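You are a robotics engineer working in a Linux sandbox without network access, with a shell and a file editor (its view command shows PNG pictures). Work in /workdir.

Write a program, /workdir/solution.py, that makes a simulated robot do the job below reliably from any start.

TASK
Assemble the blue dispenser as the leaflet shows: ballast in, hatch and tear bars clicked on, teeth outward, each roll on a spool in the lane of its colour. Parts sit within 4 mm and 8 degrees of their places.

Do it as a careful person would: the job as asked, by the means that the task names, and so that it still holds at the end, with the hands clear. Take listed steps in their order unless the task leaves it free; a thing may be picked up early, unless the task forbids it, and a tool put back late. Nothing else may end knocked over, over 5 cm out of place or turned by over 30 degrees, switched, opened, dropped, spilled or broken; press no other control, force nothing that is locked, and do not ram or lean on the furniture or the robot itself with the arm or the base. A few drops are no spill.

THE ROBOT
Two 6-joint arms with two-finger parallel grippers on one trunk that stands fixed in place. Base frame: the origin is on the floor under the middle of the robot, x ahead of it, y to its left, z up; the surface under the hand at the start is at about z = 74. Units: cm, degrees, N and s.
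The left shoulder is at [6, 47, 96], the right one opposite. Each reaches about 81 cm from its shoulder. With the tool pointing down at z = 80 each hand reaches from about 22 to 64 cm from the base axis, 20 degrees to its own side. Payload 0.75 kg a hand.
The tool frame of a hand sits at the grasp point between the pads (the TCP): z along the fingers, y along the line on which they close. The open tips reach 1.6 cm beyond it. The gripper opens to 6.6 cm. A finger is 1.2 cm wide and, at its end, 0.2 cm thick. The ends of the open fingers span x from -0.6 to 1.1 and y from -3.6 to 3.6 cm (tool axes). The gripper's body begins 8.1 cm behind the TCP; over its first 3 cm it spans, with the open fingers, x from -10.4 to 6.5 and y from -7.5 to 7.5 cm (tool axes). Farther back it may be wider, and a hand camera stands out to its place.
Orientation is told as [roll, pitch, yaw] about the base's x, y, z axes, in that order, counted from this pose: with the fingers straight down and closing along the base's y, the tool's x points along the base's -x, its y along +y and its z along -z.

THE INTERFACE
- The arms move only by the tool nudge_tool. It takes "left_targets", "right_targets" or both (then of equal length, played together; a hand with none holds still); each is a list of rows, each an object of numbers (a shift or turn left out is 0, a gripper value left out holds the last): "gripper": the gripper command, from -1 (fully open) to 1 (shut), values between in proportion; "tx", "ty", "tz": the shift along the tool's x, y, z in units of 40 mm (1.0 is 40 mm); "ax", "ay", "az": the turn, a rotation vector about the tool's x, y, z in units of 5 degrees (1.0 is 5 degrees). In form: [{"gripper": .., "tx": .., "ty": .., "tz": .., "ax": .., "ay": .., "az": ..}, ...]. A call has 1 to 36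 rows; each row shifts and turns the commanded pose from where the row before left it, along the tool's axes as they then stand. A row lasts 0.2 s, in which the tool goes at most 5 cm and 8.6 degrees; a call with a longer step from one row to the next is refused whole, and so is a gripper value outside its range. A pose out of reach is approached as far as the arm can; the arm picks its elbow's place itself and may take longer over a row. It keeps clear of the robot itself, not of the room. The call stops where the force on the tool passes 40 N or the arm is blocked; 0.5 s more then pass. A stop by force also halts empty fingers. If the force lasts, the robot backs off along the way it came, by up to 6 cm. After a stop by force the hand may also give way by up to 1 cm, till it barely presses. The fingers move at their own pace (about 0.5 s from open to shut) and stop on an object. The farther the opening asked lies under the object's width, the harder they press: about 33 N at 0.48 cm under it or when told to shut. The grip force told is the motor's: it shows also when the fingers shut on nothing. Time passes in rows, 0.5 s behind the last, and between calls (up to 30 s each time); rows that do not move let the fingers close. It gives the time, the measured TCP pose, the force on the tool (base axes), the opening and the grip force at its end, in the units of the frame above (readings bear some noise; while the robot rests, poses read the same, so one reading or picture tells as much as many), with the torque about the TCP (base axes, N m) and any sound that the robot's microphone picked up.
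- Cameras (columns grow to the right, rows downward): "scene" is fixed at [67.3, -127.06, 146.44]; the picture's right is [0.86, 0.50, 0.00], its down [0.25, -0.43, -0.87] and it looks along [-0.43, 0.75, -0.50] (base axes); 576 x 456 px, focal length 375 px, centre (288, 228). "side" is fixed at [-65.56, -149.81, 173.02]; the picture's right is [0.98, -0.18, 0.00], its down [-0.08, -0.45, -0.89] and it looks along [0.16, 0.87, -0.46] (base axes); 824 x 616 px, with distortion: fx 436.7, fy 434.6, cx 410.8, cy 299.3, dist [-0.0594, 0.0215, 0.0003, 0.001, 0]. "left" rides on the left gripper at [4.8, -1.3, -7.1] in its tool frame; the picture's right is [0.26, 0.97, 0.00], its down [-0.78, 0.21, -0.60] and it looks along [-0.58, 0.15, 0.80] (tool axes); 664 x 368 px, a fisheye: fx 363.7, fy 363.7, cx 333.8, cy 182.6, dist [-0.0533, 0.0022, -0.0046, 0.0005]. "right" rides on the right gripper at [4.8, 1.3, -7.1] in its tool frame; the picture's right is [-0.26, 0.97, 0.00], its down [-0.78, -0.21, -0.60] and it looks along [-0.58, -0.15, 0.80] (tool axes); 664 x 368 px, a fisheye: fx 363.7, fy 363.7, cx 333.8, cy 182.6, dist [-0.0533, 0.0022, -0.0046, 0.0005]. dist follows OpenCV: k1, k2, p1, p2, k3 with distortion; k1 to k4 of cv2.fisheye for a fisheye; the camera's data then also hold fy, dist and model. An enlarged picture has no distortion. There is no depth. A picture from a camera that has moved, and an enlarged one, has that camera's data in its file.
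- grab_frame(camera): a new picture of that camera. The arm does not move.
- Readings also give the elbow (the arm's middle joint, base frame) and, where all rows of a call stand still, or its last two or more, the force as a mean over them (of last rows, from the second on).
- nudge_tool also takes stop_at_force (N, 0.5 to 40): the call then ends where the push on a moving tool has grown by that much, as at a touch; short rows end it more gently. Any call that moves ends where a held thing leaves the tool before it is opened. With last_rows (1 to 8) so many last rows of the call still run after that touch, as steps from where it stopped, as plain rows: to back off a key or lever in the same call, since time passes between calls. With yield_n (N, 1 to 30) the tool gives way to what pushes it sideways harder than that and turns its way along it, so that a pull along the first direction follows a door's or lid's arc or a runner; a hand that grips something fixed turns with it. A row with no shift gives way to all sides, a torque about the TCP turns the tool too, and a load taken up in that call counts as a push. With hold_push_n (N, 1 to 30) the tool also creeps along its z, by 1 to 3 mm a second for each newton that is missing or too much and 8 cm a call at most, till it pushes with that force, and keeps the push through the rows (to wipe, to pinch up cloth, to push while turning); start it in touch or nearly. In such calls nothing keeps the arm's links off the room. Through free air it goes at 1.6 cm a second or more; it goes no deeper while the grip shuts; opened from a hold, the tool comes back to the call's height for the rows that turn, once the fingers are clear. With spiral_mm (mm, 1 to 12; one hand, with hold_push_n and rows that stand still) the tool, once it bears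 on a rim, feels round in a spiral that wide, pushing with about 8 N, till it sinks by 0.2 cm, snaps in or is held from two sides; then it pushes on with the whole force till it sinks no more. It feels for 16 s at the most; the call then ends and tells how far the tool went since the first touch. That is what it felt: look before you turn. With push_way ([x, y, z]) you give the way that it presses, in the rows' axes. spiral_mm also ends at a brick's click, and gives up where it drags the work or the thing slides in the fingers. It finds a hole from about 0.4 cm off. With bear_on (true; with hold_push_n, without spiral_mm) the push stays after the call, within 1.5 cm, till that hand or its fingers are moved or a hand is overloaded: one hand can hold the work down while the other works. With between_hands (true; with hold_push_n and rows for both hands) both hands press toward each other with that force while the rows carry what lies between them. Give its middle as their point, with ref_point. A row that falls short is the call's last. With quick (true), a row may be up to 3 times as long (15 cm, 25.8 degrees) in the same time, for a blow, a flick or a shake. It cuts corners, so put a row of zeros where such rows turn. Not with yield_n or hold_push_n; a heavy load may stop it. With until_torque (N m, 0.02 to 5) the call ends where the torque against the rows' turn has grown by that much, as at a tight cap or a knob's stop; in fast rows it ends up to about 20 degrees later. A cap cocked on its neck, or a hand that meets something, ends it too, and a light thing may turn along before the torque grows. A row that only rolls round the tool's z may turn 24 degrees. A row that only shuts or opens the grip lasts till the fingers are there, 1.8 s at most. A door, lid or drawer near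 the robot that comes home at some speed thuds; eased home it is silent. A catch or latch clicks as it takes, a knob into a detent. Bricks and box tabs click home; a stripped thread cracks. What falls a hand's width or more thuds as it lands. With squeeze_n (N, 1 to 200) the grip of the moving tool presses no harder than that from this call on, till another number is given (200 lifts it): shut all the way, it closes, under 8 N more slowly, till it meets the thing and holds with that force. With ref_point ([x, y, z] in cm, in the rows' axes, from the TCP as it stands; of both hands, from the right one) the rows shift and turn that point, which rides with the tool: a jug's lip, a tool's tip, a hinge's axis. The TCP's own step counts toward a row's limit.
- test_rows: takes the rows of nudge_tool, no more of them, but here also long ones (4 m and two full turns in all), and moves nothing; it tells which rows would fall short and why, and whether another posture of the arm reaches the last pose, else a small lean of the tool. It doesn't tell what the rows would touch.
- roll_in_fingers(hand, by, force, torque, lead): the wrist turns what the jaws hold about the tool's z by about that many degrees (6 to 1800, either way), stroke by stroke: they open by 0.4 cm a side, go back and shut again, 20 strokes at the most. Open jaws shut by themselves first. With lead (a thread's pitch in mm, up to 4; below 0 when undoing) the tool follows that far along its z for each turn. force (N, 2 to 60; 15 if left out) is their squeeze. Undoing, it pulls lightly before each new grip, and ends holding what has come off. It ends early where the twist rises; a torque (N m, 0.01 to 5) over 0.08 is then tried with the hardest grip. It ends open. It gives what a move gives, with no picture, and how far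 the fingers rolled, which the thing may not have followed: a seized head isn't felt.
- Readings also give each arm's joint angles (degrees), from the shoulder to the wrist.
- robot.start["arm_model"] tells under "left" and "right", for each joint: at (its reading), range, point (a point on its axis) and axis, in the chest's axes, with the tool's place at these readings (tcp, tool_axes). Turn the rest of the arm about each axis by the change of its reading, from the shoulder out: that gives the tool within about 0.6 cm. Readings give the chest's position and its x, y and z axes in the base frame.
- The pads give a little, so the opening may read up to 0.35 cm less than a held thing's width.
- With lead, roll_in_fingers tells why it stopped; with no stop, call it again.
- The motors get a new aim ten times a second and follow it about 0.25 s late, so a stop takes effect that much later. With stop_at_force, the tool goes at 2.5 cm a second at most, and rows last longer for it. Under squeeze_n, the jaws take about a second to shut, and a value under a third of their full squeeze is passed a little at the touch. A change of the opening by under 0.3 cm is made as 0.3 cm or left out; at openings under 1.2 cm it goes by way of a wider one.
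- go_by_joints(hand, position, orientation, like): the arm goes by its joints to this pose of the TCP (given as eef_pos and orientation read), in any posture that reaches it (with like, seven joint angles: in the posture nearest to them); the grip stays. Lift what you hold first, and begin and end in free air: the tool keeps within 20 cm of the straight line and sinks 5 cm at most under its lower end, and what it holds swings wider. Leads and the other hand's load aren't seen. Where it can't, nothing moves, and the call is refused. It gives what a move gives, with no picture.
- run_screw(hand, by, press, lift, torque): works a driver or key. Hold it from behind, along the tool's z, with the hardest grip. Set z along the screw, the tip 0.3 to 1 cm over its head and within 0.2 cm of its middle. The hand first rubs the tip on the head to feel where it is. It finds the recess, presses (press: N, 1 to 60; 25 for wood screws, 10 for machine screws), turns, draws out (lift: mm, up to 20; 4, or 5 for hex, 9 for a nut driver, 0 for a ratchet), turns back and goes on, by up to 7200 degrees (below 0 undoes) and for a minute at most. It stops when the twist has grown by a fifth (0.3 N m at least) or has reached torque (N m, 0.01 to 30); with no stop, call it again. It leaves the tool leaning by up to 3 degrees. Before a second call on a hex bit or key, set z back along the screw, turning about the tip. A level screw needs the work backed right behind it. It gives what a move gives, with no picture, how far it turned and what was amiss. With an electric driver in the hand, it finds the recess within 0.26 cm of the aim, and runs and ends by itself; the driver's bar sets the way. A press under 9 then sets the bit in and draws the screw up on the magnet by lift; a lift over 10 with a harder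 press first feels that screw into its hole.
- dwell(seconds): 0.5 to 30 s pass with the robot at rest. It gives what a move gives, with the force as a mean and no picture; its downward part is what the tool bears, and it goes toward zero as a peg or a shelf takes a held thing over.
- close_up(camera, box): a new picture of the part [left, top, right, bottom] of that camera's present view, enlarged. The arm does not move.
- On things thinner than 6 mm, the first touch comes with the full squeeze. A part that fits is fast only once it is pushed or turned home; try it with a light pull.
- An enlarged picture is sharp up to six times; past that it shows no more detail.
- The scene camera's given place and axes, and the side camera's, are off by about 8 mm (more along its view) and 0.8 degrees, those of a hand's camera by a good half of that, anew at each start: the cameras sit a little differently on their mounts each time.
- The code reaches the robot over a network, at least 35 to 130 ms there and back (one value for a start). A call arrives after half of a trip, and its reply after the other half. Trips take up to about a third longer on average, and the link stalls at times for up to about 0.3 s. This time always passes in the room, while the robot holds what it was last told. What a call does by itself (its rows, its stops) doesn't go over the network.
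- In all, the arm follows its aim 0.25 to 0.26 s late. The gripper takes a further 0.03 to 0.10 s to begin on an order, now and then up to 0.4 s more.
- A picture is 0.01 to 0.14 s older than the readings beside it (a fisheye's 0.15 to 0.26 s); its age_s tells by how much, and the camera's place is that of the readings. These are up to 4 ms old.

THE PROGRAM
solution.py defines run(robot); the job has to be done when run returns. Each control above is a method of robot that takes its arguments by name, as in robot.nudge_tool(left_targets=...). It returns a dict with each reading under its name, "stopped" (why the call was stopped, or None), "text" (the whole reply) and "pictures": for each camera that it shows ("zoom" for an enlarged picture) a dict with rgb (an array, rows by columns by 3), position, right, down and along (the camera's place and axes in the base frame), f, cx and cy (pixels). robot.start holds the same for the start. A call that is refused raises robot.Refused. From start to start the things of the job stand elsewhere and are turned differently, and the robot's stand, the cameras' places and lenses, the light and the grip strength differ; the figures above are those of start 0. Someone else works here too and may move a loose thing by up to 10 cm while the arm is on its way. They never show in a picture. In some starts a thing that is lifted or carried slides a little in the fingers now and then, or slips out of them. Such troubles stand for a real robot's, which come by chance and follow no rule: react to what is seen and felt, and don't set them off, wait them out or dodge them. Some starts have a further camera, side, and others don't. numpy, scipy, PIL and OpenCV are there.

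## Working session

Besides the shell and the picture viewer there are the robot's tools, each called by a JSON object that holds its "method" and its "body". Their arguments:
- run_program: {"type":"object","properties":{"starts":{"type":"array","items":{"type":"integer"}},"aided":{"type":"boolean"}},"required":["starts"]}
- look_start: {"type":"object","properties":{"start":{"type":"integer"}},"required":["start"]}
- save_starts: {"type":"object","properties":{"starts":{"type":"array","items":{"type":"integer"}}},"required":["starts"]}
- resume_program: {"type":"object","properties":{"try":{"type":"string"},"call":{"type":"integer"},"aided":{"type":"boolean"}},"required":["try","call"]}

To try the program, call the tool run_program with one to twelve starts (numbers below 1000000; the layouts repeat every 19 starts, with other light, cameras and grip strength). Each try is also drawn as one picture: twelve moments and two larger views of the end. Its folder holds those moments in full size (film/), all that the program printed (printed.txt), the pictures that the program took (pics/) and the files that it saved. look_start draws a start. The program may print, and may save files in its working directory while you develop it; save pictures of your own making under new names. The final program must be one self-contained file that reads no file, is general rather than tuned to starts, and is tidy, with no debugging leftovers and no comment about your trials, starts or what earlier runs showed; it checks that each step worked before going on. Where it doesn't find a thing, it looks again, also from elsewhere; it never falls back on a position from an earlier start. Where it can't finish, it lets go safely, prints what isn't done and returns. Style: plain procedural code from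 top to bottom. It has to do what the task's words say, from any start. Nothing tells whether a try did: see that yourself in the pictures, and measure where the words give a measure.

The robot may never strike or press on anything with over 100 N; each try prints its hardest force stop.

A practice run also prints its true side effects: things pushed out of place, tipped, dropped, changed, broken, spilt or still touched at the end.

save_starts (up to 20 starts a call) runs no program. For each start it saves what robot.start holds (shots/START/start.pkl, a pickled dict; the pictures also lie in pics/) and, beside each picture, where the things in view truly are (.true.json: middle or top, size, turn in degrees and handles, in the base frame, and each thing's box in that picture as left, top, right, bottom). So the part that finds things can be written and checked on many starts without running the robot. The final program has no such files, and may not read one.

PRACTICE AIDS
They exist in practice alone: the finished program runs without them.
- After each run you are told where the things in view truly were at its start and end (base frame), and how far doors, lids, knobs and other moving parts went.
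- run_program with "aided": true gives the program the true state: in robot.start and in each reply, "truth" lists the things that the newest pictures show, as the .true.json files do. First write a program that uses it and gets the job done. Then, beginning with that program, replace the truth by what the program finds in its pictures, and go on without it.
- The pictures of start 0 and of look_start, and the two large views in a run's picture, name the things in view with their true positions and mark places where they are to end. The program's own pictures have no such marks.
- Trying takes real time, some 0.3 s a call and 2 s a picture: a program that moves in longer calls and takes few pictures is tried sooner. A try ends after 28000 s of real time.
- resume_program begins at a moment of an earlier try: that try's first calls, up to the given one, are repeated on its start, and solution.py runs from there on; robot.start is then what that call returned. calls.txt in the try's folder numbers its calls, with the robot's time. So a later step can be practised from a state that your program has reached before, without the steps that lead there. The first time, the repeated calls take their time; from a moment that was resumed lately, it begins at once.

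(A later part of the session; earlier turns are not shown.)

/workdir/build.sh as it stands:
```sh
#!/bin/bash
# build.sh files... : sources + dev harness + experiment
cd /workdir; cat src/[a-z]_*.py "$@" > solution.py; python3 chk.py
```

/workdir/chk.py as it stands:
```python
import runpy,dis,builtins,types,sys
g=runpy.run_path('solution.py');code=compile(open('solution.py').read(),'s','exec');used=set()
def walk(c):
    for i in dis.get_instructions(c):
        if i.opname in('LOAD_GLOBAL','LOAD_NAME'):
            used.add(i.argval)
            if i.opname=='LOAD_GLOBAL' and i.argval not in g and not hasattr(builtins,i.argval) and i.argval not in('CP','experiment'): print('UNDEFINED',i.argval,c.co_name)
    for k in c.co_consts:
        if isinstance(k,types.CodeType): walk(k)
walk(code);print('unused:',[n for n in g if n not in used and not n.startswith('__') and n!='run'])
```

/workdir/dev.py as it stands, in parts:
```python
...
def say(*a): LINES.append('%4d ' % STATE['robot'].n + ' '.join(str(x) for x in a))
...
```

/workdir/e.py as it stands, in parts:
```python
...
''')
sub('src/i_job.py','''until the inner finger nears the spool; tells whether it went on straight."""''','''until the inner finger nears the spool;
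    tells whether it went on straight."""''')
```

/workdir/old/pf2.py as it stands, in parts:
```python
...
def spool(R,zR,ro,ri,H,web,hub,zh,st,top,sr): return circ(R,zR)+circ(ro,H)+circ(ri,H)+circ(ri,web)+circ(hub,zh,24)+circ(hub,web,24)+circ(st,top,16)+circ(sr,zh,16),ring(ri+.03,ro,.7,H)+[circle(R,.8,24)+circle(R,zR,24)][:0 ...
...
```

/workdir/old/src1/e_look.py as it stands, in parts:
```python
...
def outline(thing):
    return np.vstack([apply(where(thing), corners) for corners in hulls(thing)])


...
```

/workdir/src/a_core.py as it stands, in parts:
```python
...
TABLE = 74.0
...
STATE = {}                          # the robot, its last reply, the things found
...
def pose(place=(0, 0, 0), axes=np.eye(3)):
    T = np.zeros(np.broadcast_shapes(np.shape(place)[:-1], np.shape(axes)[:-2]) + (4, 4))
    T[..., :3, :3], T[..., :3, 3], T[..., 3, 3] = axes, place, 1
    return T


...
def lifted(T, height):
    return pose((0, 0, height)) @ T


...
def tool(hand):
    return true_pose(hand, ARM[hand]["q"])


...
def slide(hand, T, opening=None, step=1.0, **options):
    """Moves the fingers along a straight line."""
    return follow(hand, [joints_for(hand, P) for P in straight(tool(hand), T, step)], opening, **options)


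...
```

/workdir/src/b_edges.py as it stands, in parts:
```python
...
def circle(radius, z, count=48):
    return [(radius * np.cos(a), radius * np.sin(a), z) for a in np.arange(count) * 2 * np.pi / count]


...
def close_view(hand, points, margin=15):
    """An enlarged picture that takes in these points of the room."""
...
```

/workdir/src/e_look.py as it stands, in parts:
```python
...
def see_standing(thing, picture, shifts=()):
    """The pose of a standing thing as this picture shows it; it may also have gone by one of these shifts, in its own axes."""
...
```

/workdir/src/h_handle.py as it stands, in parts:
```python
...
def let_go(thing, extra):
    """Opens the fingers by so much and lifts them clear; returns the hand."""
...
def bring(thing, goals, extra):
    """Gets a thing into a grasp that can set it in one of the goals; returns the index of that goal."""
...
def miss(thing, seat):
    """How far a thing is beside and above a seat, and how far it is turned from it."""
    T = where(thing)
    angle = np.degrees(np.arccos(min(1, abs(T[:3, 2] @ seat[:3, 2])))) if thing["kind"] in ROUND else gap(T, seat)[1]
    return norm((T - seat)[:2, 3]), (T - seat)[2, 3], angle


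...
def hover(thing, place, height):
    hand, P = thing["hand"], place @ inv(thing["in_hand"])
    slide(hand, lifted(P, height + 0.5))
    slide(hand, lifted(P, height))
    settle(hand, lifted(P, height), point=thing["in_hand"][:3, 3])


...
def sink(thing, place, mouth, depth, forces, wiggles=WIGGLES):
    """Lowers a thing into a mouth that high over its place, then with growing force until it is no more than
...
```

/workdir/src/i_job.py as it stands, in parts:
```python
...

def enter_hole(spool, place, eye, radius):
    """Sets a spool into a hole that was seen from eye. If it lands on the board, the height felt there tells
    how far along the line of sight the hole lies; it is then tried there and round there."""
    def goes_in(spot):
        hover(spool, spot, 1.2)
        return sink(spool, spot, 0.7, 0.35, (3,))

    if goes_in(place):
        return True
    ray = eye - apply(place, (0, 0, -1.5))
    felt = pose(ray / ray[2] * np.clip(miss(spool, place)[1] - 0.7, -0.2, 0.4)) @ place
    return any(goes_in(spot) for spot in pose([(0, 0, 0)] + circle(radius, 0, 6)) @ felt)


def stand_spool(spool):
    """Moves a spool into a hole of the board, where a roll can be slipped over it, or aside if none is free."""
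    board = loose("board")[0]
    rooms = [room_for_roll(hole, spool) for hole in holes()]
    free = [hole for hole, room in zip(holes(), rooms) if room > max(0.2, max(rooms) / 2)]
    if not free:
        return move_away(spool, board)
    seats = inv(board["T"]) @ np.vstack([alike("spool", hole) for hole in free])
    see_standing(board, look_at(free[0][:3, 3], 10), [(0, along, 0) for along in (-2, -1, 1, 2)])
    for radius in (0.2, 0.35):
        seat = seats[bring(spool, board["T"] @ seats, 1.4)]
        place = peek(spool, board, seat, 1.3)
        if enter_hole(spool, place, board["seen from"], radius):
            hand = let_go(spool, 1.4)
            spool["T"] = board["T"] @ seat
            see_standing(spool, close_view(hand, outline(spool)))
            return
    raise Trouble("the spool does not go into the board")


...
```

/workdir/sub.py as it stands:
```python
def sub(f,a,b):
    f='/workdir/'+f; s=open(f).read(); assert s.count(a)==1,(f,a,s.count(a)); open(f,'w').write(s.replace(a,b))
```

```bash
cd /workdir && cp old/src_039/e_look.py src/e_look.py && python3 - <<'EOF'
import re
from sub import sub
s = open('src/i_job.py').read()
a, b = s.index('def enter_hole('), s.index('def stand_spool(')
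open('src/i_job.py', 'w').write(s[:a] + s[b:])
sub('src/i_job.py', '''    for radius in (0.2, 0.35):
        seat = seats[bring(spool, board["T"] @ seats, 1.4)]
        place = peek(spool, board, seat, 1.3)
        if enter_hole(spool, place, board["seen from"], radius):
            hand = let_go(spool, 1.4)
            spool["T"] = board["T"] @ seat
            see_standing(spool, close_view(hand, outline(spool)))
            return
''', '''    for shift in [(0, 0, 0)] * 3 + circle(0.25, 0, 6):
        seat = seats[bring(spool, board["T"] @ seats, 1.4)]
        place = pose(shift) @ peek(spool, board, seat, 1.3)
        hover(spool, place, 1.2)
        if sink(spool, place, 0.7, 0.35, (3,), ()):
            hand = let_go(spool, 1.4)
            board["T"][2, 3] = TABLE
            spool["T"] = board["T"] @ seat
            see_standing(spool, close_view(hand, outline(spool)))
            return
        # The spool stands on the board, whose felt height helps the next look to place the hole.
        board["T"][2, 3] = np.clip(board["T"][2, 3] + miss(spool, place)[1] - 0.7, TABLE - 0.2, TABLE + 0.4)
        slide(spool["hand"], lifted(tool(spool["hand"]), 3))
''')
EOF
cat > x.py <<'EOF'
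STOP_AT_RECOVER = 12
_stand = stand_spool
def stand_spool(spool):
    STATE['falsify'] = True
    return _stand(spool)
_peek2 = peek
def peek(thing, base, seat, height):
    if base['kind'] == 'board' and STATE.pop('falsify', False):
        base['T'] = lifted(base['T'], -0.4); say('FALSIFIED')
        return pose((0.3, 0.3, 0)) @ _peek2(thing, base, seat, height)
    return _peek2(thing, base, seat, height)
EOF
./build.sh dev.py x.py; diff old/src_039/i_job.py src/i_job.py; diff -q old/src_039 src
```

```text
unused: ['STOP_AT_RECOVER']
54,55c54,55
< def fit_ballast(seat):
<     install(loose("ballast")[0], alike("ballast", seat), 3.4, 0.38, enter_well, 1.25)
---
> def fit_ballast():
>     install(loose("ballast")[0], alike("ballast", WELL), 3.4, 0.38, enter_well, 1.25)
58,59c58,59
< def fit_hatch(seat):
<     install(loose("hatch")[0], alike("hatch", seat), 0.9, 1.0, click)
---
> def fit_hatch():
>     install(loose("hatch")[0], alike("hatch", LID), 0.9, 1.0, click)
62c62
< def fit_bar(_):
---
> def fit_bar():
85c85
<     for radius in (0.2, 0.35):
---
>     for shift in [(0, 0, 0)] * 3 + circle(0.25, 0, 6):
87,94c87,97
<         place = peek(spool, board, seat, 1.3)
<         for spot in pose([(0, 0, 0)] + circle(radius, 0, 6)) @ place:
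<             hover(spool, spot, 1.2)
<             if sink(spool, spot, 0.7, 0.35, (3,)):
<                 hand = let_go(spool, 1.4)
<                 spool["T"] = board["T"] @ seat
<                 see_standing(spool, close_view(hand, outline(spool)))
<                 return
---
>         place = pose(shift) @ peek(spool, board, seat, 1.3)
>         hover(spool, place, 1.2)
>         if sink(spool, place, 0.7, 0.35, (3,), ()):
>             hand = let_go(spool, 1.4)
>             board["T"][2, 3] = TABLE
>             spool["T"] = board["T"] @ seat
>             see_standing(spool, close_view(hand, outline(spool)))
>             return
>         # The spool stands on the board, whose felt height helps the next look to place the hole.
>         board["T"][2, 3] = np.clip(board["T"][2, 3] + miss(spool, place)[1] - 0.7, TABLE - 0.2, TABLE + 0.4)
>         slide(spool["hand"], lifted(tool(spool["hand"]), 3))
170,174c173,181
< def fit_roll(seat):
<     lane = LANES.index(seat[0, 3])
<     roll = min(loose("roll", "reel"), key=lambda thing: norm(thing["colour"] - STATE["lane colours"][lane]))
<     if norm(roll["colour"] - STATE["lane colours"], axis=1).argmin() != lane:
<         raise Trouble("no roll of this lane's colour is in sight")
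---
> def lane_of(roll):
>     return norm(roll["colour"] - STATE["lane colours"], axis=1).argmin()
> 
> 
> def fit_roll():
>     rolls = [roll for roll in loose("roll", "reel") if empty(AXLES[lane_of(roll)])]
>     if not rolls:
>         raise Trouble("no roll of an empty lane's colour is in sight")
>     roll = min(rolls, key=lambda roll: (not roll.get("hand"), roll["kind"] != "reel", lane_of(roll)))
185c192
<     install(roll, either_way_up(seat), 8.2, 1.0, enter_lane)
---
>     install(roll, either_way_up(AXLES[lane_of(roll)]), 8.2, 1.0, enter_lane)
204c211
< def attempt(step, seat):
---
> def attempt(step):
210c217
<             return step(seat)
---
>             return step()
222c229
<             attempt(*steps_left()[0][1:])
---
>             attempt(steps_left()[0][1])
Files old/src_039/i_job.py and src/i_job.py differ
```

{"method": "run_program", "body": {"starts": [95,77,49,88], "aided": true}}

```text
start 95: the program ran to its end; ended at 1207 s after 544 calls; force stops 0; side effects: none; picture: runs/045_start95/film.png
truly, at the start (base frame, cm): blue dispenser body middle [48.7, 1.8, 78.6], turned -70.0 degrees; axle spool middle [38.2, 17.6, 76.7], turned 97.0 degrees; cream stay tape roll middle [70.7, -33.5, 75.5], turned 12.0 degrees; axle spool middle [50.8, 33.2, 76.2], turned -39.0 degrees; purple stay tape roll middle [65.6, 34.3, 75.5], turned -18.0 degrees; axle spool middle [58.1, 20.0, 76.7], turned 97.0 degrees; red stay tape roll middle [30.2, 27.9, 75.5], turned 94.0 degrees; iron ballast weight middle [56.1, -29.0, 75.0], turned 65.0 degrees; steel tear bar middle [37.4, -25.6, 74.5], turned 122.0 degrees; steel tear bar middle [41.0, -14.9, 74.5], turned 68.0 degrees; steel tear bar middle [55.4, -17.5, 74.5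], turned 159.0 degrees; black ballast hatch middle [65.8, -18.3, 74.9], turned 50.0 degrees; spool board middle [48.2, 18.8, 74.6], turned -83.0 degrees
truly, at the end (base frame, cm): blue dispenser body middle [48.4, 1.6, 78.6], turned -71.0 degrees; axle spool middle [50.1, 8.1, 81.2], turned 19.0 degrees; cream stay tape roll middle [50.1, 8.1, 81.0], turned -161.0 degrees; axle spool middle [53.8, -2.4, 81.2], turned -160.0 degrees; purple stay tape roll middle [52.0, 2.8, 81.0], turned -161.0 degrees; axle spool middle [52.0, 2.8, 81.2], turned 19.0 degrees; red stay tape roll middle [53.8, -2.5, 81.0], turned -160.0 degrees; iron ballast weight middle [43.3, -0.1, 76.4], turned 109.0 degrees; steel tear bar middle [41.1, -6.9, 81.8], turned -71.0 degrees; steel tear bar middle [39.3, -1.7, 81.8], turned -70.0 degrees; steel tear bar middle [37.4, 3.6, 81.8], turned -71.0 degrees; black ballast hatch middle [43.4, -0.2, 78.5], turned 110.0 degrees; long partition middle [50.4, -60.9, 76.8], turned -82.0 degrees; spool board middle [46.8, 18.7, 74.6], turned -82.0 degrees; long partition middle [54.9, -60.2, 76.8], turned -82.0 degrees; short partition middle [59.3, -59.5, 76.8], turned -82.0 degrees
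seated 8 calls 544 real 2534

start 77: the program ran to its end; ended at 1145 s after 512 calls; force stops 0; side effects: none; picture: runs/045_start77/film.png
truly, at the start (base frame, cm): blue dispenser body middle [52.6, -4.6, 78.6], turned -119.0 degrees; axle spool middle [32.7, 3.2, 76.2], turned -172.0 degrees; cream stay tape roll middle [49.4, -38.4, 75.5], turned -5.0 degrees; axle spool middle [55.6, 23.0, 76.2], turned 55.0 degrees; purple stay tape roll middle [71.2, 22.4, 75.5], turned 4.0 degrees; axle spool middle [59.0, 11.5, 76.7], turned 80.0 degrees; red stay tape roll middle [37.2, 28.4, 75.5], turned 44.0 degrees; iron ballast weight middle [53.0, -23.8, 75.0], turned 34.0 degrees; steel tear bar middle [27.2, -10.5, 74.5], turned 9.0 degrees; steel tear bar middle [60.3, -34.3, 74.5], turned -85.0 degrees; steel tear bar middle [41.0, -20.8, 74.5], turned -143.0 degrees; black ballast hatch middle [31.0, -38.7, 74.9], turned -51.0 degrees; spool board middle [49.1, 13.2, 74.6], turned -100.0 degrees
truly, at the end (base frame, cm): blue dispenser body middle [52.4, -4.7, 78.6], turned -118.0 degrees; axle spool middle [53.2, -11.3, 81.2], turned 153.0 degrees; cream stay tape roll middle [58.4, -1.7, 81.0], turned -28.0 degrees; axle spool middle [55.7, -6.6, 81.2], turned 152.0 degrees; purple stay tape roll middle [55.7, -6.6, 81.0], turned 152.0 degrees; axle spool middle [58.4, -1.7, 81.2], turned -28.0 degrees; red stay tape roll middle [53.2, -11.4, 81.1], turned 152.0 degrees; iron ballast weight middle [47.7, -2.1, 76.4], turned 62.0 degrees; steel tear bar middle [41.2, -5.1, 81.8], turned -118.0 degrees; steel tear bar middle [43.8, -0.2, 81.8], turned -118.0 degrees; steel tear bar middle [46.5, 4.8, 81.8], turned -118.0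 degrees; black ballast hatch middle [47.7, -2.2, 78.5], turned -118.0 degrees; long partition middle [27.2, -62.5, 76.8], turned -100.0 degrees; long partition middle [31.7, -63.2, 76.8], turned -100.0 degrees; short partition middle [36.1, -64.0, 76.8], turned -100.0 degrees; slotted partition stand middle [36.1, -64.0, 75.0], turned -100.0 degrees
seated 8 calls 512 real 2326

start 49: the program ran to its end; ended at 1200 s after 545 calls; force stops 0; side effects: none; picture: runs/045_start49/film.png
truly, at the start (base frame, cm): blue dispenser body middle [42.4, -6.0, 78.6], turned 87.0 degrees; axle spool middle [38.5, 10.7, 76.7], turned 86.0 degrees; cream stay tape roll middle [66.2, -42.6, 75.5], turned -10.0 degrees; axle spool middle [48.5, 10.0, 76.7], turned 86.0 degrees; purple stay tape roll middle [55.0, 23.5, 75.5], turned 113.0 degrees; axle spool middle [61.9, -9.0, 76.2], turned -109.0 degrees; red stay tape roll middle [37.7, 27.7, 75.5], turned -72.0 degrees; iron ballast weight middle [39.6, -30.0, 75.0], turned -14.0 degrees; steel tear bar middle [34.9, -37.5, 74.5], turned 139.0 degrees; steel tear bar middle [34.6, -23.8, 74.5], turned -50.0 degrees; steel tear bar middle [50.0, -26.0, 74.5], turned 40.0 degrees; black ballast hatch middle [60.8, -21.5, 74.9], turned -29.0 degrees; spool board middle [48.5, 10.0, 74.6], turned -94.0 degrees
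truly, at the end (base frame, cm): blue dispenser body middle [42.4, -6.0, 78.6], turned 87.0 degrees; axle spool middle [38.3, -11.3, 81.2], turned 177.0 degrees; cream stay tape roll middle [38.4, -11.3, 81.0], turned 177.0 degrees; axle spool middle [38.7, -6.0, 81.2], turned -3.0 degrees; purple stay tape roll middle [38.7, -6.0, 81.1], turned 177.0 degrees; axle spool middle [39.0, -0.1, 81.2], turned 177.0 degrees; red stay tape roll middle [39.0, -0.1, 81.1], turned -3.0 degrees; iron ballast weight middle [47.7, -6.2, 76.4], turned -93.0 degrees; steel tear bar middle [52.1, -6.5, 81.8], turned 88.0 degrees; steel tear bar middle [51.8, -12.1, 81.8], turned 87.0 degrees; steel tear bar middle [52.4, -0.9, 81.8], turned 87.0 degrees; black ballast hatch middle [47.8, -6.3, 78.5], turned 87.0 degrees; long partition middle [36.5, -67.4, 76.8], turned -92.0 degrees; long partition middle [41.0, -67.6, 76.8], turned -92.0 degrees; short partition middle [45.5, -67.8, 76.8], turned -92.0 degrees; slotted partition stand middle [45.5, -67.8, 75.0], turned -92.0 degrees
seated 8 calls 545 real 2466

start 88: the program ran to its end; ended at 1156 s after 528 calls; force stops 0; side effects: none; picture: runs/045_start88/film.png
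truly, at the start (base frame, cm): blue dispenser body middle [49.9, -14.9, 78.6], turned -101.0 degrees; axle spool middle [38.1, 3.0, 76.7], turned 101.0 degrees; cream stay tape roll middle [64.9, -47.4, 75.5], turned -23.0 degrees; axle spool middle [34.8, -31.1, 76.2], turned -89.0 degrees; purple stay tape roll middle [66.3, 21.9, 75.5], turned 53.0 degrees; axle spool middle [57.7, 6.9, 76.7], turned 101.0 degrees; red stay tape roll middle [45.0, 19.4, 75.5], turned -7.0 degrees; iron ballast weight middle [50.1, -34.7, 75.0], turned -15.0 degrees; steel tear bar middle [47.4, -41.6, 74.5], turned -50.0 degrees; steel tear bar middle [32.2, -4.5, 74.5], turned 19.0 degrees; steel tear bar middle [33.9, -52.1, 74.5], turned -159.0 degrees; black ballast hatch middle [68.9, -19.0, 74.9], turned 71.0 degrees; spool board middle [47.9, 5.0, 74.6], turned -79.0 degrees
truly, at the end (base frame, cm): blue dispenser body middle [49.9, -14.9, 78.6], turned -100.0 degrees; axle spool middle [54.6, -10.0, 81.2], turned -10.0 degrees; cream stay tape roll middle [54.6, -10.0, 81.0], turned 170.0 degrees; axle spool middle [52.5, -21.2, 81.2], turned -10.0 degrees; purple stay tape roll middle [53.5, -15.7, 81.1], turned -11.0 degrees; axle spool middle [53.5, -15.7, 81.2], turned 170.0 degrees; red stay tape roll middle [52.5, -21.2, 81.1], turned 171.0 degrees; iron ballast weight middle [44.6, -13.9, 76.4], turned 79.0 degrees; steel tear bar middle [41.3, -7.7, 81.8], turned -100.0 degrees; steel tear bar middle [39.3, -18.7, 81.8], turned -100.0 degrees; steel tear bar middle [40.3, -13.2, 81.8], turned -100.0 degrees; black ballast hatch middle [44.6, -14.0, 78.5], turned 79.0 degrees; long partition middle [38.0, -71.8, 76.8], turned -93.0 degrees; long partition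 middle [42.5, -72.0, 76.8], turned -93.0 degrees; short partition middle [47.0, -72.3, 76.8], turned -93.0 degrees; slotted partition stand middle [47.0, -72.3, 75.0], turned -93.0 degrees
seated 8 calls 528 real 2278
```

```bash
cd /workdir && cp old/solution_039.py solution.py; for s in 95 77 49 88; do echo "== $s"; awk '/FALSIFIED/{p=1} p&&/FALSIFIED|press 3|let_go|fit board|!!/{print} /let_go|!!/{p=0}' runs/045_start$s/trace.txt | cut -c1-90; done
```

```text
== 95
 448 FALSIFIED
 450      fit board   q=0.65 [-0.29 -0.1   0.11 -0.13  0.32  0.18]
 457      press 3/10 [-0.07  0.47  0.92] ang 0.8 F [-0.1, -0.8, 8.1] (1 calls)
 460      fit board   q=0.69 [ 0.16 -0.02  0.11 -0.02  0.24 -0.08]
 470      press 3/9 [0.16 0.04 0.05] ang 0.2 F [2.9, -1.4, 9.0] (1 calls)
 471 let_go spool 1.40
== 77
 328 FALSIFIED
 330      fit board   q=0.74 [-0.02  0.1   0.15  0.21  0.32 -0.02]
 339      press 3/10 [-0.38  0.22  0.88] ang 0.2 F [2.6, -1.9, 7.8] (1 calls)
 342      fit board   q=0.72 [ 0.06 -0.02  0.08  0.1   0.15  0.11]
 348      press 3/9 [-0.04  0.13  0.1 ] ang 0.4 F [-2.7, 2.1, 7.7] (1 calls)
 349 let_go spool 1.40
 426 FALSIFIED
 428      fit board   q=0.73 [-0.14 -0.22 -0.05  0.02 -0.1   0.07]
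 434      press 3/9 [-0.33  0.19  0.45] ang 0.3 F [-2.0, 2.7, 7.7] (1 calls)
 437      fit board   q=0.87 [-0.14  0.46  0.07  0.    0.16 -0.88]
 445      press 3/9 [0.01 0.13 0.07] ang 0.1 F [0.1, 0.4, 9.3] (1 calls)
 446 let_go spool 1.40
== 49
 421 FALSIFIED
 423      fit board   q=0.90 [ 0.16 -0.22  0.15 -0.08  0.26 -0.13]
 437      press 3/11 [ 0.62 -0.41  1.1 ] ang 0.6 F [-4.6, -12.7, 7.5] (1 calls)
 440      fit board   q=0.88 [-0.42  0.04 -0.01  0.01  0.12  0.53]
 449      press 3/9 [ 0.1  -0.22 -0.06] ang 0.5 F [-5.2, -10.1, 9.1] (1 calls)
 450 let_go spool 1.40
== 88
 415 FALSIFIED
 417      fit board   q=0.50 [-0.01  0.28  0.03 -0.03  0.06  0.1 ]
 417      fit board   q=0.50 [-0.02  0.28  0.03 -0.03  0.06  0.13]
 417      fit board   q=0.60 [-0.84  0.15  0.39  0.08  0.24  0.05]
 417      fit board   q=0.60 [-0.35 -0.7   0.38  0.1   0.26  0.13]
 417      fit board   q=0.61 [ 0.65 -0.69  0.37  0.14  0.27  0.12]
 417      fit board   q=0.64 [1.15 0.16 0.37 0.15 0.26 0.03]
 417      fit board   q=0.64 [ 0.65  1.    0.38  0.12  0.24 -0.05]
 417      fit board   q=0.62 [-0.34  1.    0.39  0.08  0.23 -0.03]
 426      press 3/10 [-0.45  0.34  0.8 ] ang 0.2 F [-1.0, -0.8, 7.2] (1 calls)
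 429      fit board   q=0.80 [ 0.01  0.51  0.04  0.03  0.04 -0.12]
 443      press 3/10 [-0.   -0.02  0.98] ang 0.1 F [-5.9, -8.4, 7.7] (1 calls)
 446      fit board   q=0.81 [-0.12 -0.28 -0.02 -0.02 -0.04 -0.17]
 454      press 3/9 [-0.13  0.13  0.08] ang 0.2 F [-3.2, -4.5, 6.5] (1 calls)
 455 let_go spool 1.40
```

```bash
cd /workdir && echo "STOP_AT_RECOVER = 12" > x.py && ./build.sh && awk 'length > 130' solution.py | wc -l && wc -l solution.py && grep -n "truth\|open(\|pickle\|say(" solution.py; cp solution.py old/solution_046.py && rm -rf old/src_046 && cp -r src old/src_046
```

```text
unused: []
0
2193 solution.py
```

{"method": "run_program", "body": {"starts": [136,137,138,139,140,141,142,143,144,145,146,147]}}

```text
start 136: the program ran to its end; ended at 868 s after 397 calls; force stops 0; side effects: none; picture: runs/046_start136/film.png
truly, at the start (base frame, cm): blue dispenser body middle [47.0, -9.1, 78.6], turned -78.0 degrees; axle spool middle [36.9, 5.8, 76.7], turned 101.0 degrees; cream stay tape roll middle [51.2, -31.1, 75.5], turned -36.0 degrees; axle spool middle [46.8, 7.7, 76.7], turned 101.0 degrees; purple stay tape roll middle [55.9, 21.9, 75.5], turned 83.0 degrees; axle spool middle [56.6, 9.5, 76.7], turned 101.0 degrees; red stay tape roll middle [31.2, 18.3, 75.5], turned 97.0 degrees; iron ballast weight middle [31.6, -11.7, 75.0], turned 83.0 degrees; steel tear bar middle [40.0, -34.3, 74.5], turned -16.0 degrees; steel tear bar middle [62.9, -24.5, 74.5], turned 172.0 degrees; steel tear bar middle [33.9, -28.5, 74.5], turned -79.0 degrees; black ballast hatch middle [61.1, -49.5, 74.9], turned 165.0 degrees; spool board middle [46.8, 7.7, 74.6], turned -79.0 degrees
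truly, at the end (base frame, cm): blue dispenser body middle [46.9, -9.1, 78.6], turned -78.0 degrees; axle spool middle [49.4, -2.9, 81.2], turned 12.0 degrees; cream stay tape roll middle [49.4, -2.9, 81.1], turned -168.0 degrees; axle spool middle [50.6, -8.5, 81.2], turned -168.0 degrees; purple stay tape roll middle [50.6, -8.5, 81.1], turned -168.0 degrees; axle spool middle [51.7, -13.6, 81.2], turned 12.0 degrees; red stay tape roll middle [51.7, -13.6, 81.0], turned -168.0 degrees; iron ballast weight middle [41.7, -10.2, 76.4], turned 102.0 degrees; steel tear bar middle [37.4, -11.2, 81.8], turned -78.0 degrees; steel tear bar middle [36.2, -5.7, 81.8], turned -78.0 degrees; steel tear bar middle [38.6, -16.6, 81.8], turned -78.0 degrees; black ballast hatch middle [41.7, -10.2, 78.5], turned -78.0 degrees; long partition middle [48.8, -70.7, 76.8], turned -81.0 degrees; long partition middle [53.3, -70.0, 76.8], turned -81.0 degrees; spool board middle [46.1, 8.4, 74.6], turned -81.0 degrees

start 137: the program ran to its end; ended at 4045 s after 1053 calls; force stops 0; side effects: lane roll1 on the floor; calendar leaflet was pushed out of place; picture: runs/046_start137/film.png
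truly, at the start (base frame, cm): blue dispenser body middle [50.7, -0.3, 78.6], turned -99.0 degrees; axle spool middle [43.5, 17.7, 76.7], turned 80.0 degrees; cream stay tape roll middle [52.8, -31.3, 75.5], turned -24.0 degrees; axle spool middle [34.3, 9.2, 76.2], turned -98.0 degrees; purple stay tape roll middle [62.9, 26.4, 75.5], turned 176.0 degrees; axle spool middle [63.3, 14.4, 76.7], turned 80.0 degrees; red stay tape roll middle [40.7, 31.1, 75.5], turned -6.0 degrees; iron ballast weight middle [37.2, -29.5, 75.0], turned 133.0 degrees; steel tear bar middle [37.3, -18.9, 74.5], turned 110.0 degrees; steel tear bar middle [30.6, -17.7, 74.5], turned 82.0 degrees; steel tear bar middle [38.1, -12.2, 74.5], turned -110.0 degrees; black ballast hatch middle [65.5, -9.6, 74.9], turned 79.0 degrees; spool board middle [53.4, 16.1, 74.6], turned -100.0 degrees
truly, at the end (base frame, cm): blue dispenser body middle [50.3, -0.4, 78.6], turned -98.0 degrees; axle spool middle [2.5, -139.4, 79.2], turned -103.0 degrees; cream stay tape roll middle [28.7, -10.7, 1.5], turned 154.0 degrees; axle spool middle [34.3, 9.2, 76.2], turned -98.0 degrees; purple stay tape roll middle [2.3, -139.4, 79.3], turned -103.0 degrees; axle spool middle [53.2, -6.3, 81.2], turned 172.0 degrees; red stay tape roll middle [53.2, -6.3, 81.1], turned -9.0 degrees; iron ballast weight middle [45.1, 0.5, 76.4], turned -98.0 degrees; steel tear bar middle [40.7, 1.1, 81.8], turned -99.0 degrees; steel tear bar middle [39.9, -4.5, 81.8], turned -98.0 degrees; steel tear bar middle [41.6, 6.6, 81.8], turned -99.0 degrees; black ballast hatch middle [45.1, 0.5, 78.6], turned 81.0 degrees; long partition middle [30.0, -60.0, 76.8], turned -101.0 degrees; long partition middle [34.5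, -60.9, 76.8], turned -101.0 degrees; short partition middle [38.9, -61.7, 76.8], turned -101.0 degrees; slotted partition stand middle [38.9, -61.7, 75.0], turned -101.0 degrees
Looking again, as the ballast slipped out of the fingers.
Looking again, as the roll slipped out of the fingers.
Looking again, as the reel slipped out of the fingers.
Looking again, as no roll is in sight.
Looking again, as no roll is in sight.
Looking again, as no roll is in sight.
Looking again, as no roll is in sight.
Looking again, as no roll is in sight.
Looking again, as no roll is in sight.
Stopped, as a step failed again and again. Not done: the roll of lane 1, the roll of lane 2.

start 138: the program ran to its end; ended at 1177 s after 492 calls; force stops 0; side effects: none; picture: runs/046_start138/film.png
truly, at the start (base frame, cm): blue dispenser body middle [52.4, -20.2, 78.6], turned 104.0 degrees; axle spool middle [36.9, -4.2, 76.7], turned 95.0 degrees; cream stay tape roll middle [70.8, -42.8, 75.5], turned -68.0 degrees; axle spool middle [46.9, -3.3, 76.7], turned 95.0 degrees; purple stay tape roll middle [55.6, 11.2, 75.5], turned 8.0 degrees; axle spool middle [56.9, -2.5, 76.7], turned 95.0 degrees; red stay tape roll middle [33.4, 7.8, 75.5], turned 179.0 degrees; iron ballast weight middle [68.1, -60.6, 75.0], turned -19.0 degrees; steel tear bar middle [60.3, -40.8, 74.5], turned -45.0 degrees; steel tear bar middle [68.6, -31.1, 74.5], turned -69.0 degrees; steel tear bar middle [54.6, -36.4, 74.5], turned -172.0 degrees; black ballast hatch middle [51.7, -55.1, 74.9], turned -10.0 degrees; spool board middle [46.9, -3.3, 74.6], turned -85.0 degrees
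truly, at the end (base frame, cm): blue dispenser body middle [52.3, -20.3, 78.6], turned 104.0 degrees; axle spool middle [48.6, -21.2, 81.2], turned 13.0 degrees; cream stay tape roll middle [50.0, -26.6, 81.1], turned 14.0 degrees; axle spool middle [50.0, -26.6, 81.2], turned -166.0 degrees; purple stay tape roll middle [48.6, -21.2, 81.0], turned -167.0 degrees; axle spool middle [47.2, -15.6, 81.2], turned -166.0 degrees; red stay tape roll middle [47.2, -15.7, 81.0], turned -166.0 degrees; iron ballast weight middle [57.5, -18.9, 76.4], turned 104.0 degrees; steel tear bar middle [61.7, -18.0, 81.8], turned 104.0 degrees; steel tear bar middle [60.4, -12.6, 81.8], turned 104.0 degrees; steel tear bar middle [63.0, -23.4, 81.8], turned 104.0 degrees; black ballast hatch middle [57.5, -19.0, 78.5], turned -76.0 degrees
Looking again, as the hatch is not where it was.

start 139: the program ran to its end; ended at 924 s after 430 calls; force stops 0; side effects: none; picture: runs/046_start139/film.png
truly, at the start (base frame, cm): blue dispenser body middle [56.8, -13.8, 78.6], turned -66.0 degrees; axle spool middle [38.1, 5.2, 76.7], turned 98.0 degrees; cream stay tape roll middle [73.5, -39.4, 75.5], turned 164.0 degrees; axle spool middle [48.0, 6.6, 76.7], turned 98.0 degrees; purple stay tape roll middle [46.0, 19.0, 75.5], turned 11.0 degrees; axle spool middle [58.4, 24.5, 76.2], turned -21.0 degrees; red stay tape roll middle [32.4, 17.1, 75.5], turned -157.0 degrees; iron ballast weight middle [40.9, -29.7, 75.0], turned 47.0 degrees; steel tear bar middle [52.6, -40.9, 74.5], turned -131.0 degrees; steel tear bar middle [39.8, -12.9, 74.5], turned 47.0 degrees; steel tear bar middle [56.7, -49.4, 74.5], turned 131.0 degrees; black ballast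 hatch middle [59.2, -29.8, 74.9], turned 4.0 degrees; spool board middle [48.0, 6.6, 74.6], turned -82.0 degrees
truly, at the end (base frame, cm): blue dispenser body middle [56.5, -14.0, 78.6], turned -66.0 degrees; axle spool middle [57.6, -7.2, 81.2], turned 25.0 degrees; cream stay tape roll middle [57.6, -7.2, 81.0], turned -155.0 degrees; axle spool middle [59.8, -12.2, 81.2], turned 25.0 degrees; purple stay tape roll middle [59.8, -12.2, 81.0], turned 25.0 degrees; axle spool middle [62.2, -17.3, 81.2], turned -156.0 degrees; red stay tape roll middle [62.2, -17.3, 81.1], turned 24.0 degrees; iron ballast weight middle [51.5, -16.2, 76.4], turned -66.0 degrees; steel tear bar middle [45.3, -12.9, 81.8], turned -66.0 degrees; steel tear bar middle [50.0, -23.1, 81.8], turned -66.0 degrees; steel tear bar middle [47.6, -18.0, 81.8], turned -65.0 degrees; black ballast hatch middle [51.6, -16.2, 78.5], turned 115.0 degrees

start 140: the program ran to its end; ended at 1427 s after 597 calls; force stops 0; side effects: none; picture: runs/046_start140/film.png
truly, at the start (base frame, cm): blue dispenser body middle [53.1, 4.9, 78.6], turned -88.0 degrees; axle spool middle [34.7, -3.5, 76.2], turned -179.0 degrees; cream stay tape roll middle [62.8, -37.0, 75.5], turned -34.0 degrees; axle spool middle [41.8, 20.3, 76.7], turned 98.0 degrees; purple stay tape roll middle [56.8, 33.8, 75.5], turned -177.0 degrees; axle spool middle [51.8, 21.7, 76.7], turned 98.0 degrees; red stay tape roll middle [37.7, 34.3, 75.5], turned -28.0 degrees; iron ballast weight middle [44.5, -20.3, 75.0], turned 99.0 degrees; steel tear bar middle [53.9, -10.8, 74.5], turned 103.0 degrees; steel tear bar middle [48.0, -8.8, 74.5], turned -142.0 degrees; steel tear bar middle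 [31.6, -15.2, 74.5], turned 72.0 degrees; black ballast hatch middle [55.9, -18.4, 74.9], turned -149.0 degrees; spool board middle [41.8, 20.3, 74.6], turned -82.0 degrees
truly, at the end (base frame, cm): blue dispenser body middle [53.2, 4.9, 78.6], turned -88.0 degrees; axle spool middle [57.1, -0.6, 81.2], turned -178.0 degrees; cream stay tape roll middle [56.8, 10.8, 81.1], turned -178.0 degrees; axle spool middle [56.8, 10.7, 81.2], turned -178.0 degrees; purple stay tape roll middle [56.9, 4.8, 81.1], turned 2.0 degrees; axle spool middle [57.0, 4.8, 81.2], turned 2.0 degrees; red stay tape roll middle [57.1, -0.7, 81.0], turned 2.0 degrees; iron ballast weight middle [47.8, 4.8, 76.4], turned 92.0 degrees; steel tear bar middle [43.5, 4.6, 81.8], turned -88.0 degrees; steel tear bar middle [43.3, 10.2, 81.8], turned -88.0 degrees; steel tear bar middle [43.6, -1.0, 81.8], turned -88.0 degrees; black ballast hatch middle [47.8, 4.8, 78.5], turned -88.0 degrees; long partition middle [40.3, -58.7, 76.8], turned -88.0 degrees; long partition middle [44.8, -58.5, 76.8], turned -88.0 degrees; spool board middle [41.7, 20.6, 74.6], turned -81.0 degrees; short partition middle [49.3, -58.4, 76.8], turned -88.0 degrees
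Looking again, as the bar is not where it was.

start 141: the program ran to its end; ended at 967 s after 444 calls; force stops 0; side effects: none; picture: runs/046_start141/film.png
truly, at the start (base frame, cm): blue dispenser body middle [38.7, -7.7, 78.6], turned -100.0 degrees; axle spool middle [35.1, 12.0, 76.7], turned 73.0 degrees; cream stay tape roll middle [50.8, -47.4, 75.5], turned -94.0 degrees; axle spool middle [44.7, 9.0, 76.7], turned 73.0 degrees; purple stay tape roll middle [70.2, 19.7, 75.5], turned 145.0 degrees; axle spool middle [54.2, 6.0, 76.7], turned 73.0 degrees; red stay tape roll middle [43.1, 23.8, 75.5], turned 127.0 degrees; iron ballast weight middle [50.1, -31.1, 75.0], turned 23.0 degrees; steel tear bar middle [52.6, -16.0, 74.5], turned 93.0 degrees; steel tear bar middle [39.7, -41.7, 74.5], turned 85.0 degrees; steel tear bar middle [36.3, -25.0, 74.5], turned -138.0 degrees; black ballast hatch middle [32.7, -37.3, 74.9], turned -98.0 degrees; spool board middle [44.7, 9.0, 74.6], turned -107.0 degrees; dispenser leaflet middle [70.8, -14.4, 87.3], turned -101.0 degrees
truly, at the end (base frame, cm): blue dispenser body middle [38.5, -7.9, 78.6], turned -99.0 degrees; axle spool middle [43.1, -3.0, 81.2], turned -9.0 degrees; cream stay tape roll middle [43.1, -3.0, 81.0], turned -9.0 degrees; axle spool middle [41.4, -14.1, 81.2], turned -9.0 degrees; purple stay tape roll middle [42.3, -8.3, 81.0], turned 171.0 degrees; axle spool middle [42.3, -8.3, 81.2], turned 171.0 degrees; red stay tape roll middle [41.4, -14.1, 81.1], turned -9.0 degrees; iron ballast weight middle [33.3, -7.1, 76.4], turned 81.0 degrees; steel tear bar middle [28.9, -6.5, 81.8], turned -98.0 degrees; steel tear bar middle [29.7, -1.0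, 81.8], turned -99.0 degrees; steel tear bar middle [28.1, -12.0, 81.8], turned -98.0 degrees; black ballast hatch middle [33.2, -7.1, 78.5], turned -99.0 degrees; long partition middle [24.0, -65.0, 76.8], turned -101.0 degrees; long partition middle [28.4, -65.9, 76.8], turned -101.0 degrees; short partition middle [32.8, -66.8, 76.8], turned -101.0 degrees; slotted partition stand middle [32.8, -66.8, 75.0], turned -101.0 degrees

start 142: the program ran to its end; ended at 1230 s after 538 calls; force stops 0; side effects: none; picture: runs/046_start142/film.png
truly, at the start (base frame, cm): blue dispenser body middle [42.9, -0.1, 78.6], turned -83.0 degrees; axle spool middle [28.9, 14.5, 76.7], turned 93.0 degrees; cream stay tape roll middle [51.9, -40.3, 75.5], turned 179.0 degrees; axle spool middle [38.9, 15.1, 76.7], turned 93.0 degrees; purple stay tape roll middle [55.8, 32.3, 75.5], turned 149.0 degrees; axle spool middle [48.9, 15.7, 76.7], turned 93.0 degrees; red stay tape roll middle [29.7, 26.0, 75.5], turned -84.0 degrees; iron ballast weight middle [34.5, -32.2, 75.0], turned -164.0 degrees; steel tear bar middle [60.6, -16.8, 74.5], turned 140.0 degrees; steel tear bar middle [59.7, -7.8, 74.5], turned -27.0 degrees; steel tear bar middle [41.8, -23.7, 74.5], turned 71.0 degrees; black ballast hatch middle [48.6, -19.7, 74.9], turned 105.0 degrees; spool board middle [38.9, 15.1, 74.6], turned -87.0 degrees
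truly, at the end (base frame, cm): blue dispenser body middle [42.9, -0.2, 78.6], turned -83.0 degrees; axle spool middle [45.9, 6.0, 81.2], turned 7.0 degrees; cream stay tape roll middle [45.9, 5.9, 81.0], turned 7.0 degrees; axle spool middle [46.6, 0.4, 81.2], turned -172.0 degrees; purple stay tape roll middle [46.6, 0.4, 81.1], turned 7.0 degrees; axle spool middle [47.3, -5.1, 81.2], turned 7.0 degrees; red stay tape roll middle [47.3, -5.1, 81.1], turned 7.0 degrees; iron ballast weight middle [37.6, -0.8, 76.4], turned -83.0 degrees; steel tear bar middle [32.5, 4.1, 81.8], turned -82.0 degrees; steel tear bar middle [34.0, -7.0, 81.8], turned -82.0 degrees; steel tear bar middle [33.3, -1.4, 81.8], turned -83.0 degrees; black ballast hatch middle [37.6, -0.9, 78.5], turned 97.0 degrees; long partition middle [42.3, -62.7, 76.8], turned -84.0 degrees; long partition middle [46.8, -62.2, 76.8], turned -84.0 degrees; spool board middle [37.7, 15.0, 74.6], turned -84.0 degrees; short partition middle [51.3, -61.7, 76.8], turned -84.0 degrees
Looking again, as the ballast slipped out of the fingers.

start 143: the program ran to its end; ended at 1363 s after 558 calls; force stops 0; side effects: none; picture: runs/046_start143/film.png
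truly, at the start (base frame, cm): blue dispenser body middle [53.5, 0.6, 78.6], turned 4.0 degrees; axle spool middle [32.9, 19.5, 76.7], turned 88.0 degrees; cream stay tape roll middle [54.7, -34.8, 75.5], turned -169.0 degrees; axle spool middle [31.4, 4.6, 76.2], turned 117.0 degrees; purple stay tape roll middle [50.8, 30.8, 75.5], turned -87.0 degrees; axle spool middle [52.9, 19.0, 76.7], turned 88.0 degrees; red stay tape roll middle [35.7, 34.2, 75.5], turned 121.0 degrees; iron ballast weight middle [35.1, -23.4, 75.0], turned -86.0 degrees; steel tear bar middle [45.9, -16.4, 74.5], turned 89.0 degrees; steel tear bar middle [33.8, -39.0, 74.5], turned -71.0 degrees; steel tear bar middle [27.8, -26.8, 74.5], turned -1.0 degrees; black ballast hatch middle [36.2, -13.0, 74.9], turned 9.0 degrees; spool board middle [42.9, 19.2, 74.6], turned -92.0 degrees
truly, at the end (base frame, cm): blue dispenser body middle [53.4, 0.3, 78.6], turned 3.0 degrees; axle spool middle [47.6, 3.8, 81.2], turned -87.0 degrees; cream stay tape roll middle [47.6, 3.8, 81.1], turned 93.0 degrees; axle spool middle [58.7, 4.4, 81.2], turned -87.0 degrees; purple stay tape roll middle [53.3, 4.0, 81.0], turned 93.0 degrees; axle spool middle [53.3, 4.1, 81.2], turned 93.0 degrees; red stay tape roll middle [58.7, 4.5, 81.0], turned -87.0 degrees; iron ballast weight middle [53.7, -5.0, 76.4], turned -177.0 degrees; steel tear bar middle [59.5, -9.1, 81.8], turned 3.0 degrees; steel tear bar middle [53.9, -9.4, 81.8], turned 3.0 degrees; steel tear bar middle [48.3, -9.7, 81.8], turned 3.0 degrees; black ballast hatch middle [53.7, -5.0, 78.5], turned 3.0 degrees; long partition middle [35.6, -61.2, 76.8], turned -89.0 degrees; long partition middle [40.1, -61.1, 76.8], turned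 -89.0 degrees; short partition middle [44.6, -61.1, 76.8], turned -89.0 degrees; slotted partition stand middle [44.6, -61.1, 75.0], turned -89.0 degrees
Looking again, as the bar is not where it was.
Looking again, as the roll slipped out of the fingers.

start 144: the program ran to its end; ended at 1043 s after 480 calls; force stops 0; side effects: none; picture: runs/046_start144/film.png
truly, at the start (base frame, cm): blue dispenser body middle [42.4, -6.0, 78.6], turned 87.0 degrees; axle spool middle [38.5, 10.7, 76.7], turned 86.0 degrees; cream stay tape roll middle [66.2, -42.6, 75.5], turned -10.0 degrees; axle spool middle [48.5, 10.0, 76.7], turned 86.0 degrees; purple stay tape roll middle [55.0, 23.5, 75.5], turned 113.0 degrees; axle spool middle [61.9, -9.0, 76.2], turned -109.0 degrees; red stay tape roll middle [37.7, 27.7, 75.5], turned -72.0 degrees; iron ballast weight middle [39.6, -30.0, 75.0], turned -14.0 degrees; steel tear bar middle [34.9, -37.5, 74.5], turned 139.0 degrees; steel tear bar middle [34.6, -23.8, 74.5], turned -50.0 degrees; steel tear bar middle [50.0, -26.0, 74.5], turned 40.0 degrees; black ballast hatch middle [60.8, -21.5, 74.9], turned -29.0 degrees; spool board middle [48.5, 10.0, 74.6], turned -94.0 degrees
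truly, at the end (base frame, cm): blue dispenser body middle [42.4, -6.1, 78.6], turned 87.0 degrees; axle spool middle [38.3, -11.3, 81.2], turned -3.0 degrees; cream stay tape roll middle [38.3, -11.3, 81.1], turned -3.0 degrees; axle spool middle [38.7, -5.8, 81.2], turned -4.0 degrees; purple stay tape roll middle [38.7, -5.8, 81.0], turned -4.0 degrees; axle spool middle [39.0, -0.2, 81.2], turned -2.0 degrees; red stay tape roll middle [39.1, -0.2, 81.1], turned 178.0 degrees; iron ballast weight middle [47.7, -6.3, 76.4], turned -93.0 degrees; steel tear bar middle [52.1, -6.7, 81.8], turned 87.0 degrees; steel tear bar middle [51.8, -12.3, 81.8], turned 87.0 degrees; steel tear bar middle [52.5, -1.1, 81.8], turned 87.0 degrees; black ballast hatch middle [47.8, -6.4, 78.5], turned 87.0 degrees; long partition middle [36.5, -67.4, 76.8], turned -92.0 degrees; long partition middle [41.0, -67.6, 76.8], turned -92.0 degrees; short partition middle [45.5, -67.8, 76.8], turned -92.0 degrees; slotted partition stand middle [45.5, -67.8, 75.0], turned -92.0 degrees

start 145: the program ran to its end; ended at 1019 s after 485 calls; force stops 0; side effects: none; picture: runs/046_start145/film.png
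truly, at the start (base frame, cm): blue dispenser body middle [49.9, -14.9, 78.6], turned -101.0 degrees; axle spool middle [38.1, 3.0, 76.7], turned 101.0 degrees; cream stay tape roll middle [64.9, -47.4, 75.5], turned -23.0 degrees; axle spool middle [34.8, -31.1, 76.2], turned -89.0 degrees; purple stay tape roll middle [66.3, 21.9, 75.5], turned 53.0 degrees; axle spool middle [57.7, 6.9, 76.7], turned 101.0 degrees; red stay tape roll middle [45.0, 19.4, 75.5], turned -7.0 degrees; iron ballast weight middle [50.1, -34.7, 75.0], turned -15.0 degrees; steel tear bar middle [47.4, -41.6, 74.5], turned -50.0 degrees; steel tear bar middle [32.2, -4.5, 74.5], turned 19.0 degrees; steel tear bar middle [33.9, -52.1, 74.5], turned -159.0 degrees; black ballast hatch middle [68.9, -19.0, 74.9], turned 71.0 degrees; spool board middle [47.9, 5.0, 74.6], turned -79.0 degrees
truly, at the end (base frame, cm): blue dispenser body middle [49.9, -14.9, 78.6], turned -101.0 degrees; axle spool middle [54.6, -10.2, 81.2], turned -11.0 degrees; cream stay tape roll middle [54.6, -10.2, 81.1], turned 169.0 degrees; axle spool middle [52.5, -21.3, 81.2], turned -11.0 degrees; purple stay tape roll middle [53.6, -15.6, 81.0], turned -12.0 degrees; axle spool middle [53.5, -15.6, 81.2], turned 170.0 degrees; red stay tape roll middle [52.5, -21.2, 81.1], turned 169.0 degrees; iron ballast weight middle [44.6, -13.8, 76.4], turned 80.0 degrees; steel tear bar middle [40.3, -13.1, 81.8], turned -100.0 degrees; steel tear bar middle [41.3, -7.6, 81.8], turned -101.0 degrees; steel tear bar middle [39.3, -18.6, 81.8], turned -101.0 degrees; black ballast hatch middle [44.6, -13.9, 78.5], turned -101.0 degrees; long partition middle [38.0, -71.8, 76.8], turned -93.0 degrees; long partition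 middle [42.5, -72.0, 76.8], turned -93.0 degrees; short partition middle [47.0, -72.3, 76.8], turned -93.0 degrees; slotted partition stand middle [47.0, -72.3, 75.0], turned -93.0 degrees

start 146: the program ran to its end; ended at 1037 s after 452 calls; force stops 0; side effects: none; picture: runs/046_start146/film.png
truly, at the start (base frame, cm): blue dispenser body middle [47.5, -0.7, 78.6], turned -11.0 degrees; axle spool middle [41.8, 18.0, 76.7], turned 83.0 degrees; cream stay tape roll middle [54.0, -32.4, 75.5], turned 77.0 degrees; axle spool middle [51.7, 16.7, 76.7], turned 83.0 degrees; purple stay tape roll middle [67.1, 29.1, 75.5], turned -161.0 degrees; axle spool middle [61.6, 15.4, 76.7], turned 83.0 degrees; red stay tape roll middle [50.1, 30.4, 75.5], turned -107.0 degrees; iron ballast weight middle [33.4, -6.4, 75.0], turned 76.0 degrees; steel tear bar middle [44.8, -35.9, 74.5], turned -97.0 degrees; steel tear bar middle [64.5, -34.7, 74.5], turned -51.0 degrees; steel tear bar middle [62.5, -42.5, 74.5], turned 93.0 degrees; black ballast hatch middle [39.1, -19.3, 74.9], turned -51.0 degrees; spool board middle [51.7, 16.7, 74.6], turned -97.0 degrees
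truly, at the end (base frame, cm): blue dispenser body middle [47.5, -0.8, 78.6], turned -11.0 degrees; axle spool middle [42.7, 4.1, 81.2], turned -101.0 degrees; cream stay tape roll middle [42.7, 4.0, 81.1], turned -101.0 degrees; axle spool middle [48.2, 3.0, 81.2], turned 79.0 degrees; purple stay tape roll middle [48.2, 3.0, 81.1], turned 79.0 degrees; axle spool middle [53.7, 1.9, 81.2], turned -101.0 degrees; red stay tape roll middle [53.8, 1.8, 81.0], turned 79.0 degrees; iron ballast weight middle [46.5, -6.1, 76.4], turned 169.0 degrees; steel tear bar middle [40.1, -9.2, 81.8], turned -11.0 degrees; steel tear bar middle [51.1, -11.4, 81.8], turned -11.0 degrees; steel tear bar middle [45.6, -10.3, 81.8], turned -11.0 degrees; black ballast hatch middle [46.5, -6.0, 78.5], turned -11.0 degrees; long partition middle [28.9, -58.3, 76.8], turned -103.0 degrees; long partition middle [33.2, -59.3, 76.8], turned -103.0 degrees; short partition middle [37.6, -60.4, 76.8], turned -103.0 degrees; slotted partition stand middle [37.6, -60.4, 75.0], turned -103.0 degrees
Looking again, as the hatch is not where it was.

start 147: the program ran to its end; ended at 1017 s after 467 calls; force stops 0; side effects: none; picture: runs/046_start147/film.png
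truly, at the start (base frame, cm): blue dispenser body middle [52.4, 7.1, 78.6], turned -66.0 degrees; axle spool middle [37.8, 24.9, 76.7], turned 91.0 degrees; cream stay tape roll middle [51.9, -26.5, 75.5], turned -59.0 degrees; axle spool middle [47.8, 25.2, 76.7], turned 91.0 degrees; purple stay tape roll middle [41.7, 37.8, 75.5], turned -85.0 degrees; axle spool middle [57.8, 25.4, 76.7], turned 91.0 degrees; red stay tape roll middle [26.8, 36.9, 75.5], turned -139.0 degrees; iron ballast weight middle [38.4, -13.5, 75.0], turned -157.0 degrees; steel tear bar middle [35.9, 1.3, 74.5], turned -79.0 degrees; steel tear bar middle [65.2, -21.7, 74.5], turned -164.0 degrees; steel tear bar middle [35.0, -21.0, 74.5], turned 13.0 degrees; black ballast hatch middle [28.1, 6.8, 74.9], turned -75.0 degrees; spool board middle [47.8, 25.2, 74.6], turned -89.0 degrees
truly, at the end (base frame, cm): blue dispenser body middle [52.3, 7.1, 78.6], turned -66.0 degrees; axle spool middle [53.5, 13.5, 81.2], turned 24.0 degrees; cream stay tape roll middle [53.5, 13.5, 81.0], turned -156.0 degrees; axle spool middle [55.7, 8.8, 81.2], turned -156.0 degrees; purple stay tape roll middle [55.7, 8.8, 81.0], turned 24.0 degrees; axle spool middle [58.0, 3.6, 81.2], turned -155.0 degrees; red stay tape roll middle [57.9, 3.6, 81.0], turned 25.0 degrees; iron ballast weight middle [47.5, 4.8, 76.4], turned -65.0 degrees; steel tear bar middle [41.1, 8.2, 81.8], turned -66.0 degrees; steel tear bar middle [43.4, 3.1, 81.8], turned -66.0 degrees; steel tear bar middle [45.7, -2.0, 81.8], turned -66.0 degrees; black ballast hatch middle [47.4, 4.9, 78.5], turned -65.0 degrees; long partition middle [42.8, -52.0, 76.8], turned -83.0 degrees; long partition middle [47.3, -51.5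, 76.8], turned -83.0 degrees; short partition middle [51.7, -51.0, 76.8], turned -83.0 degrees; spool board middle [46.9, 25.4, 74.6], turned -88.0 degrees
```

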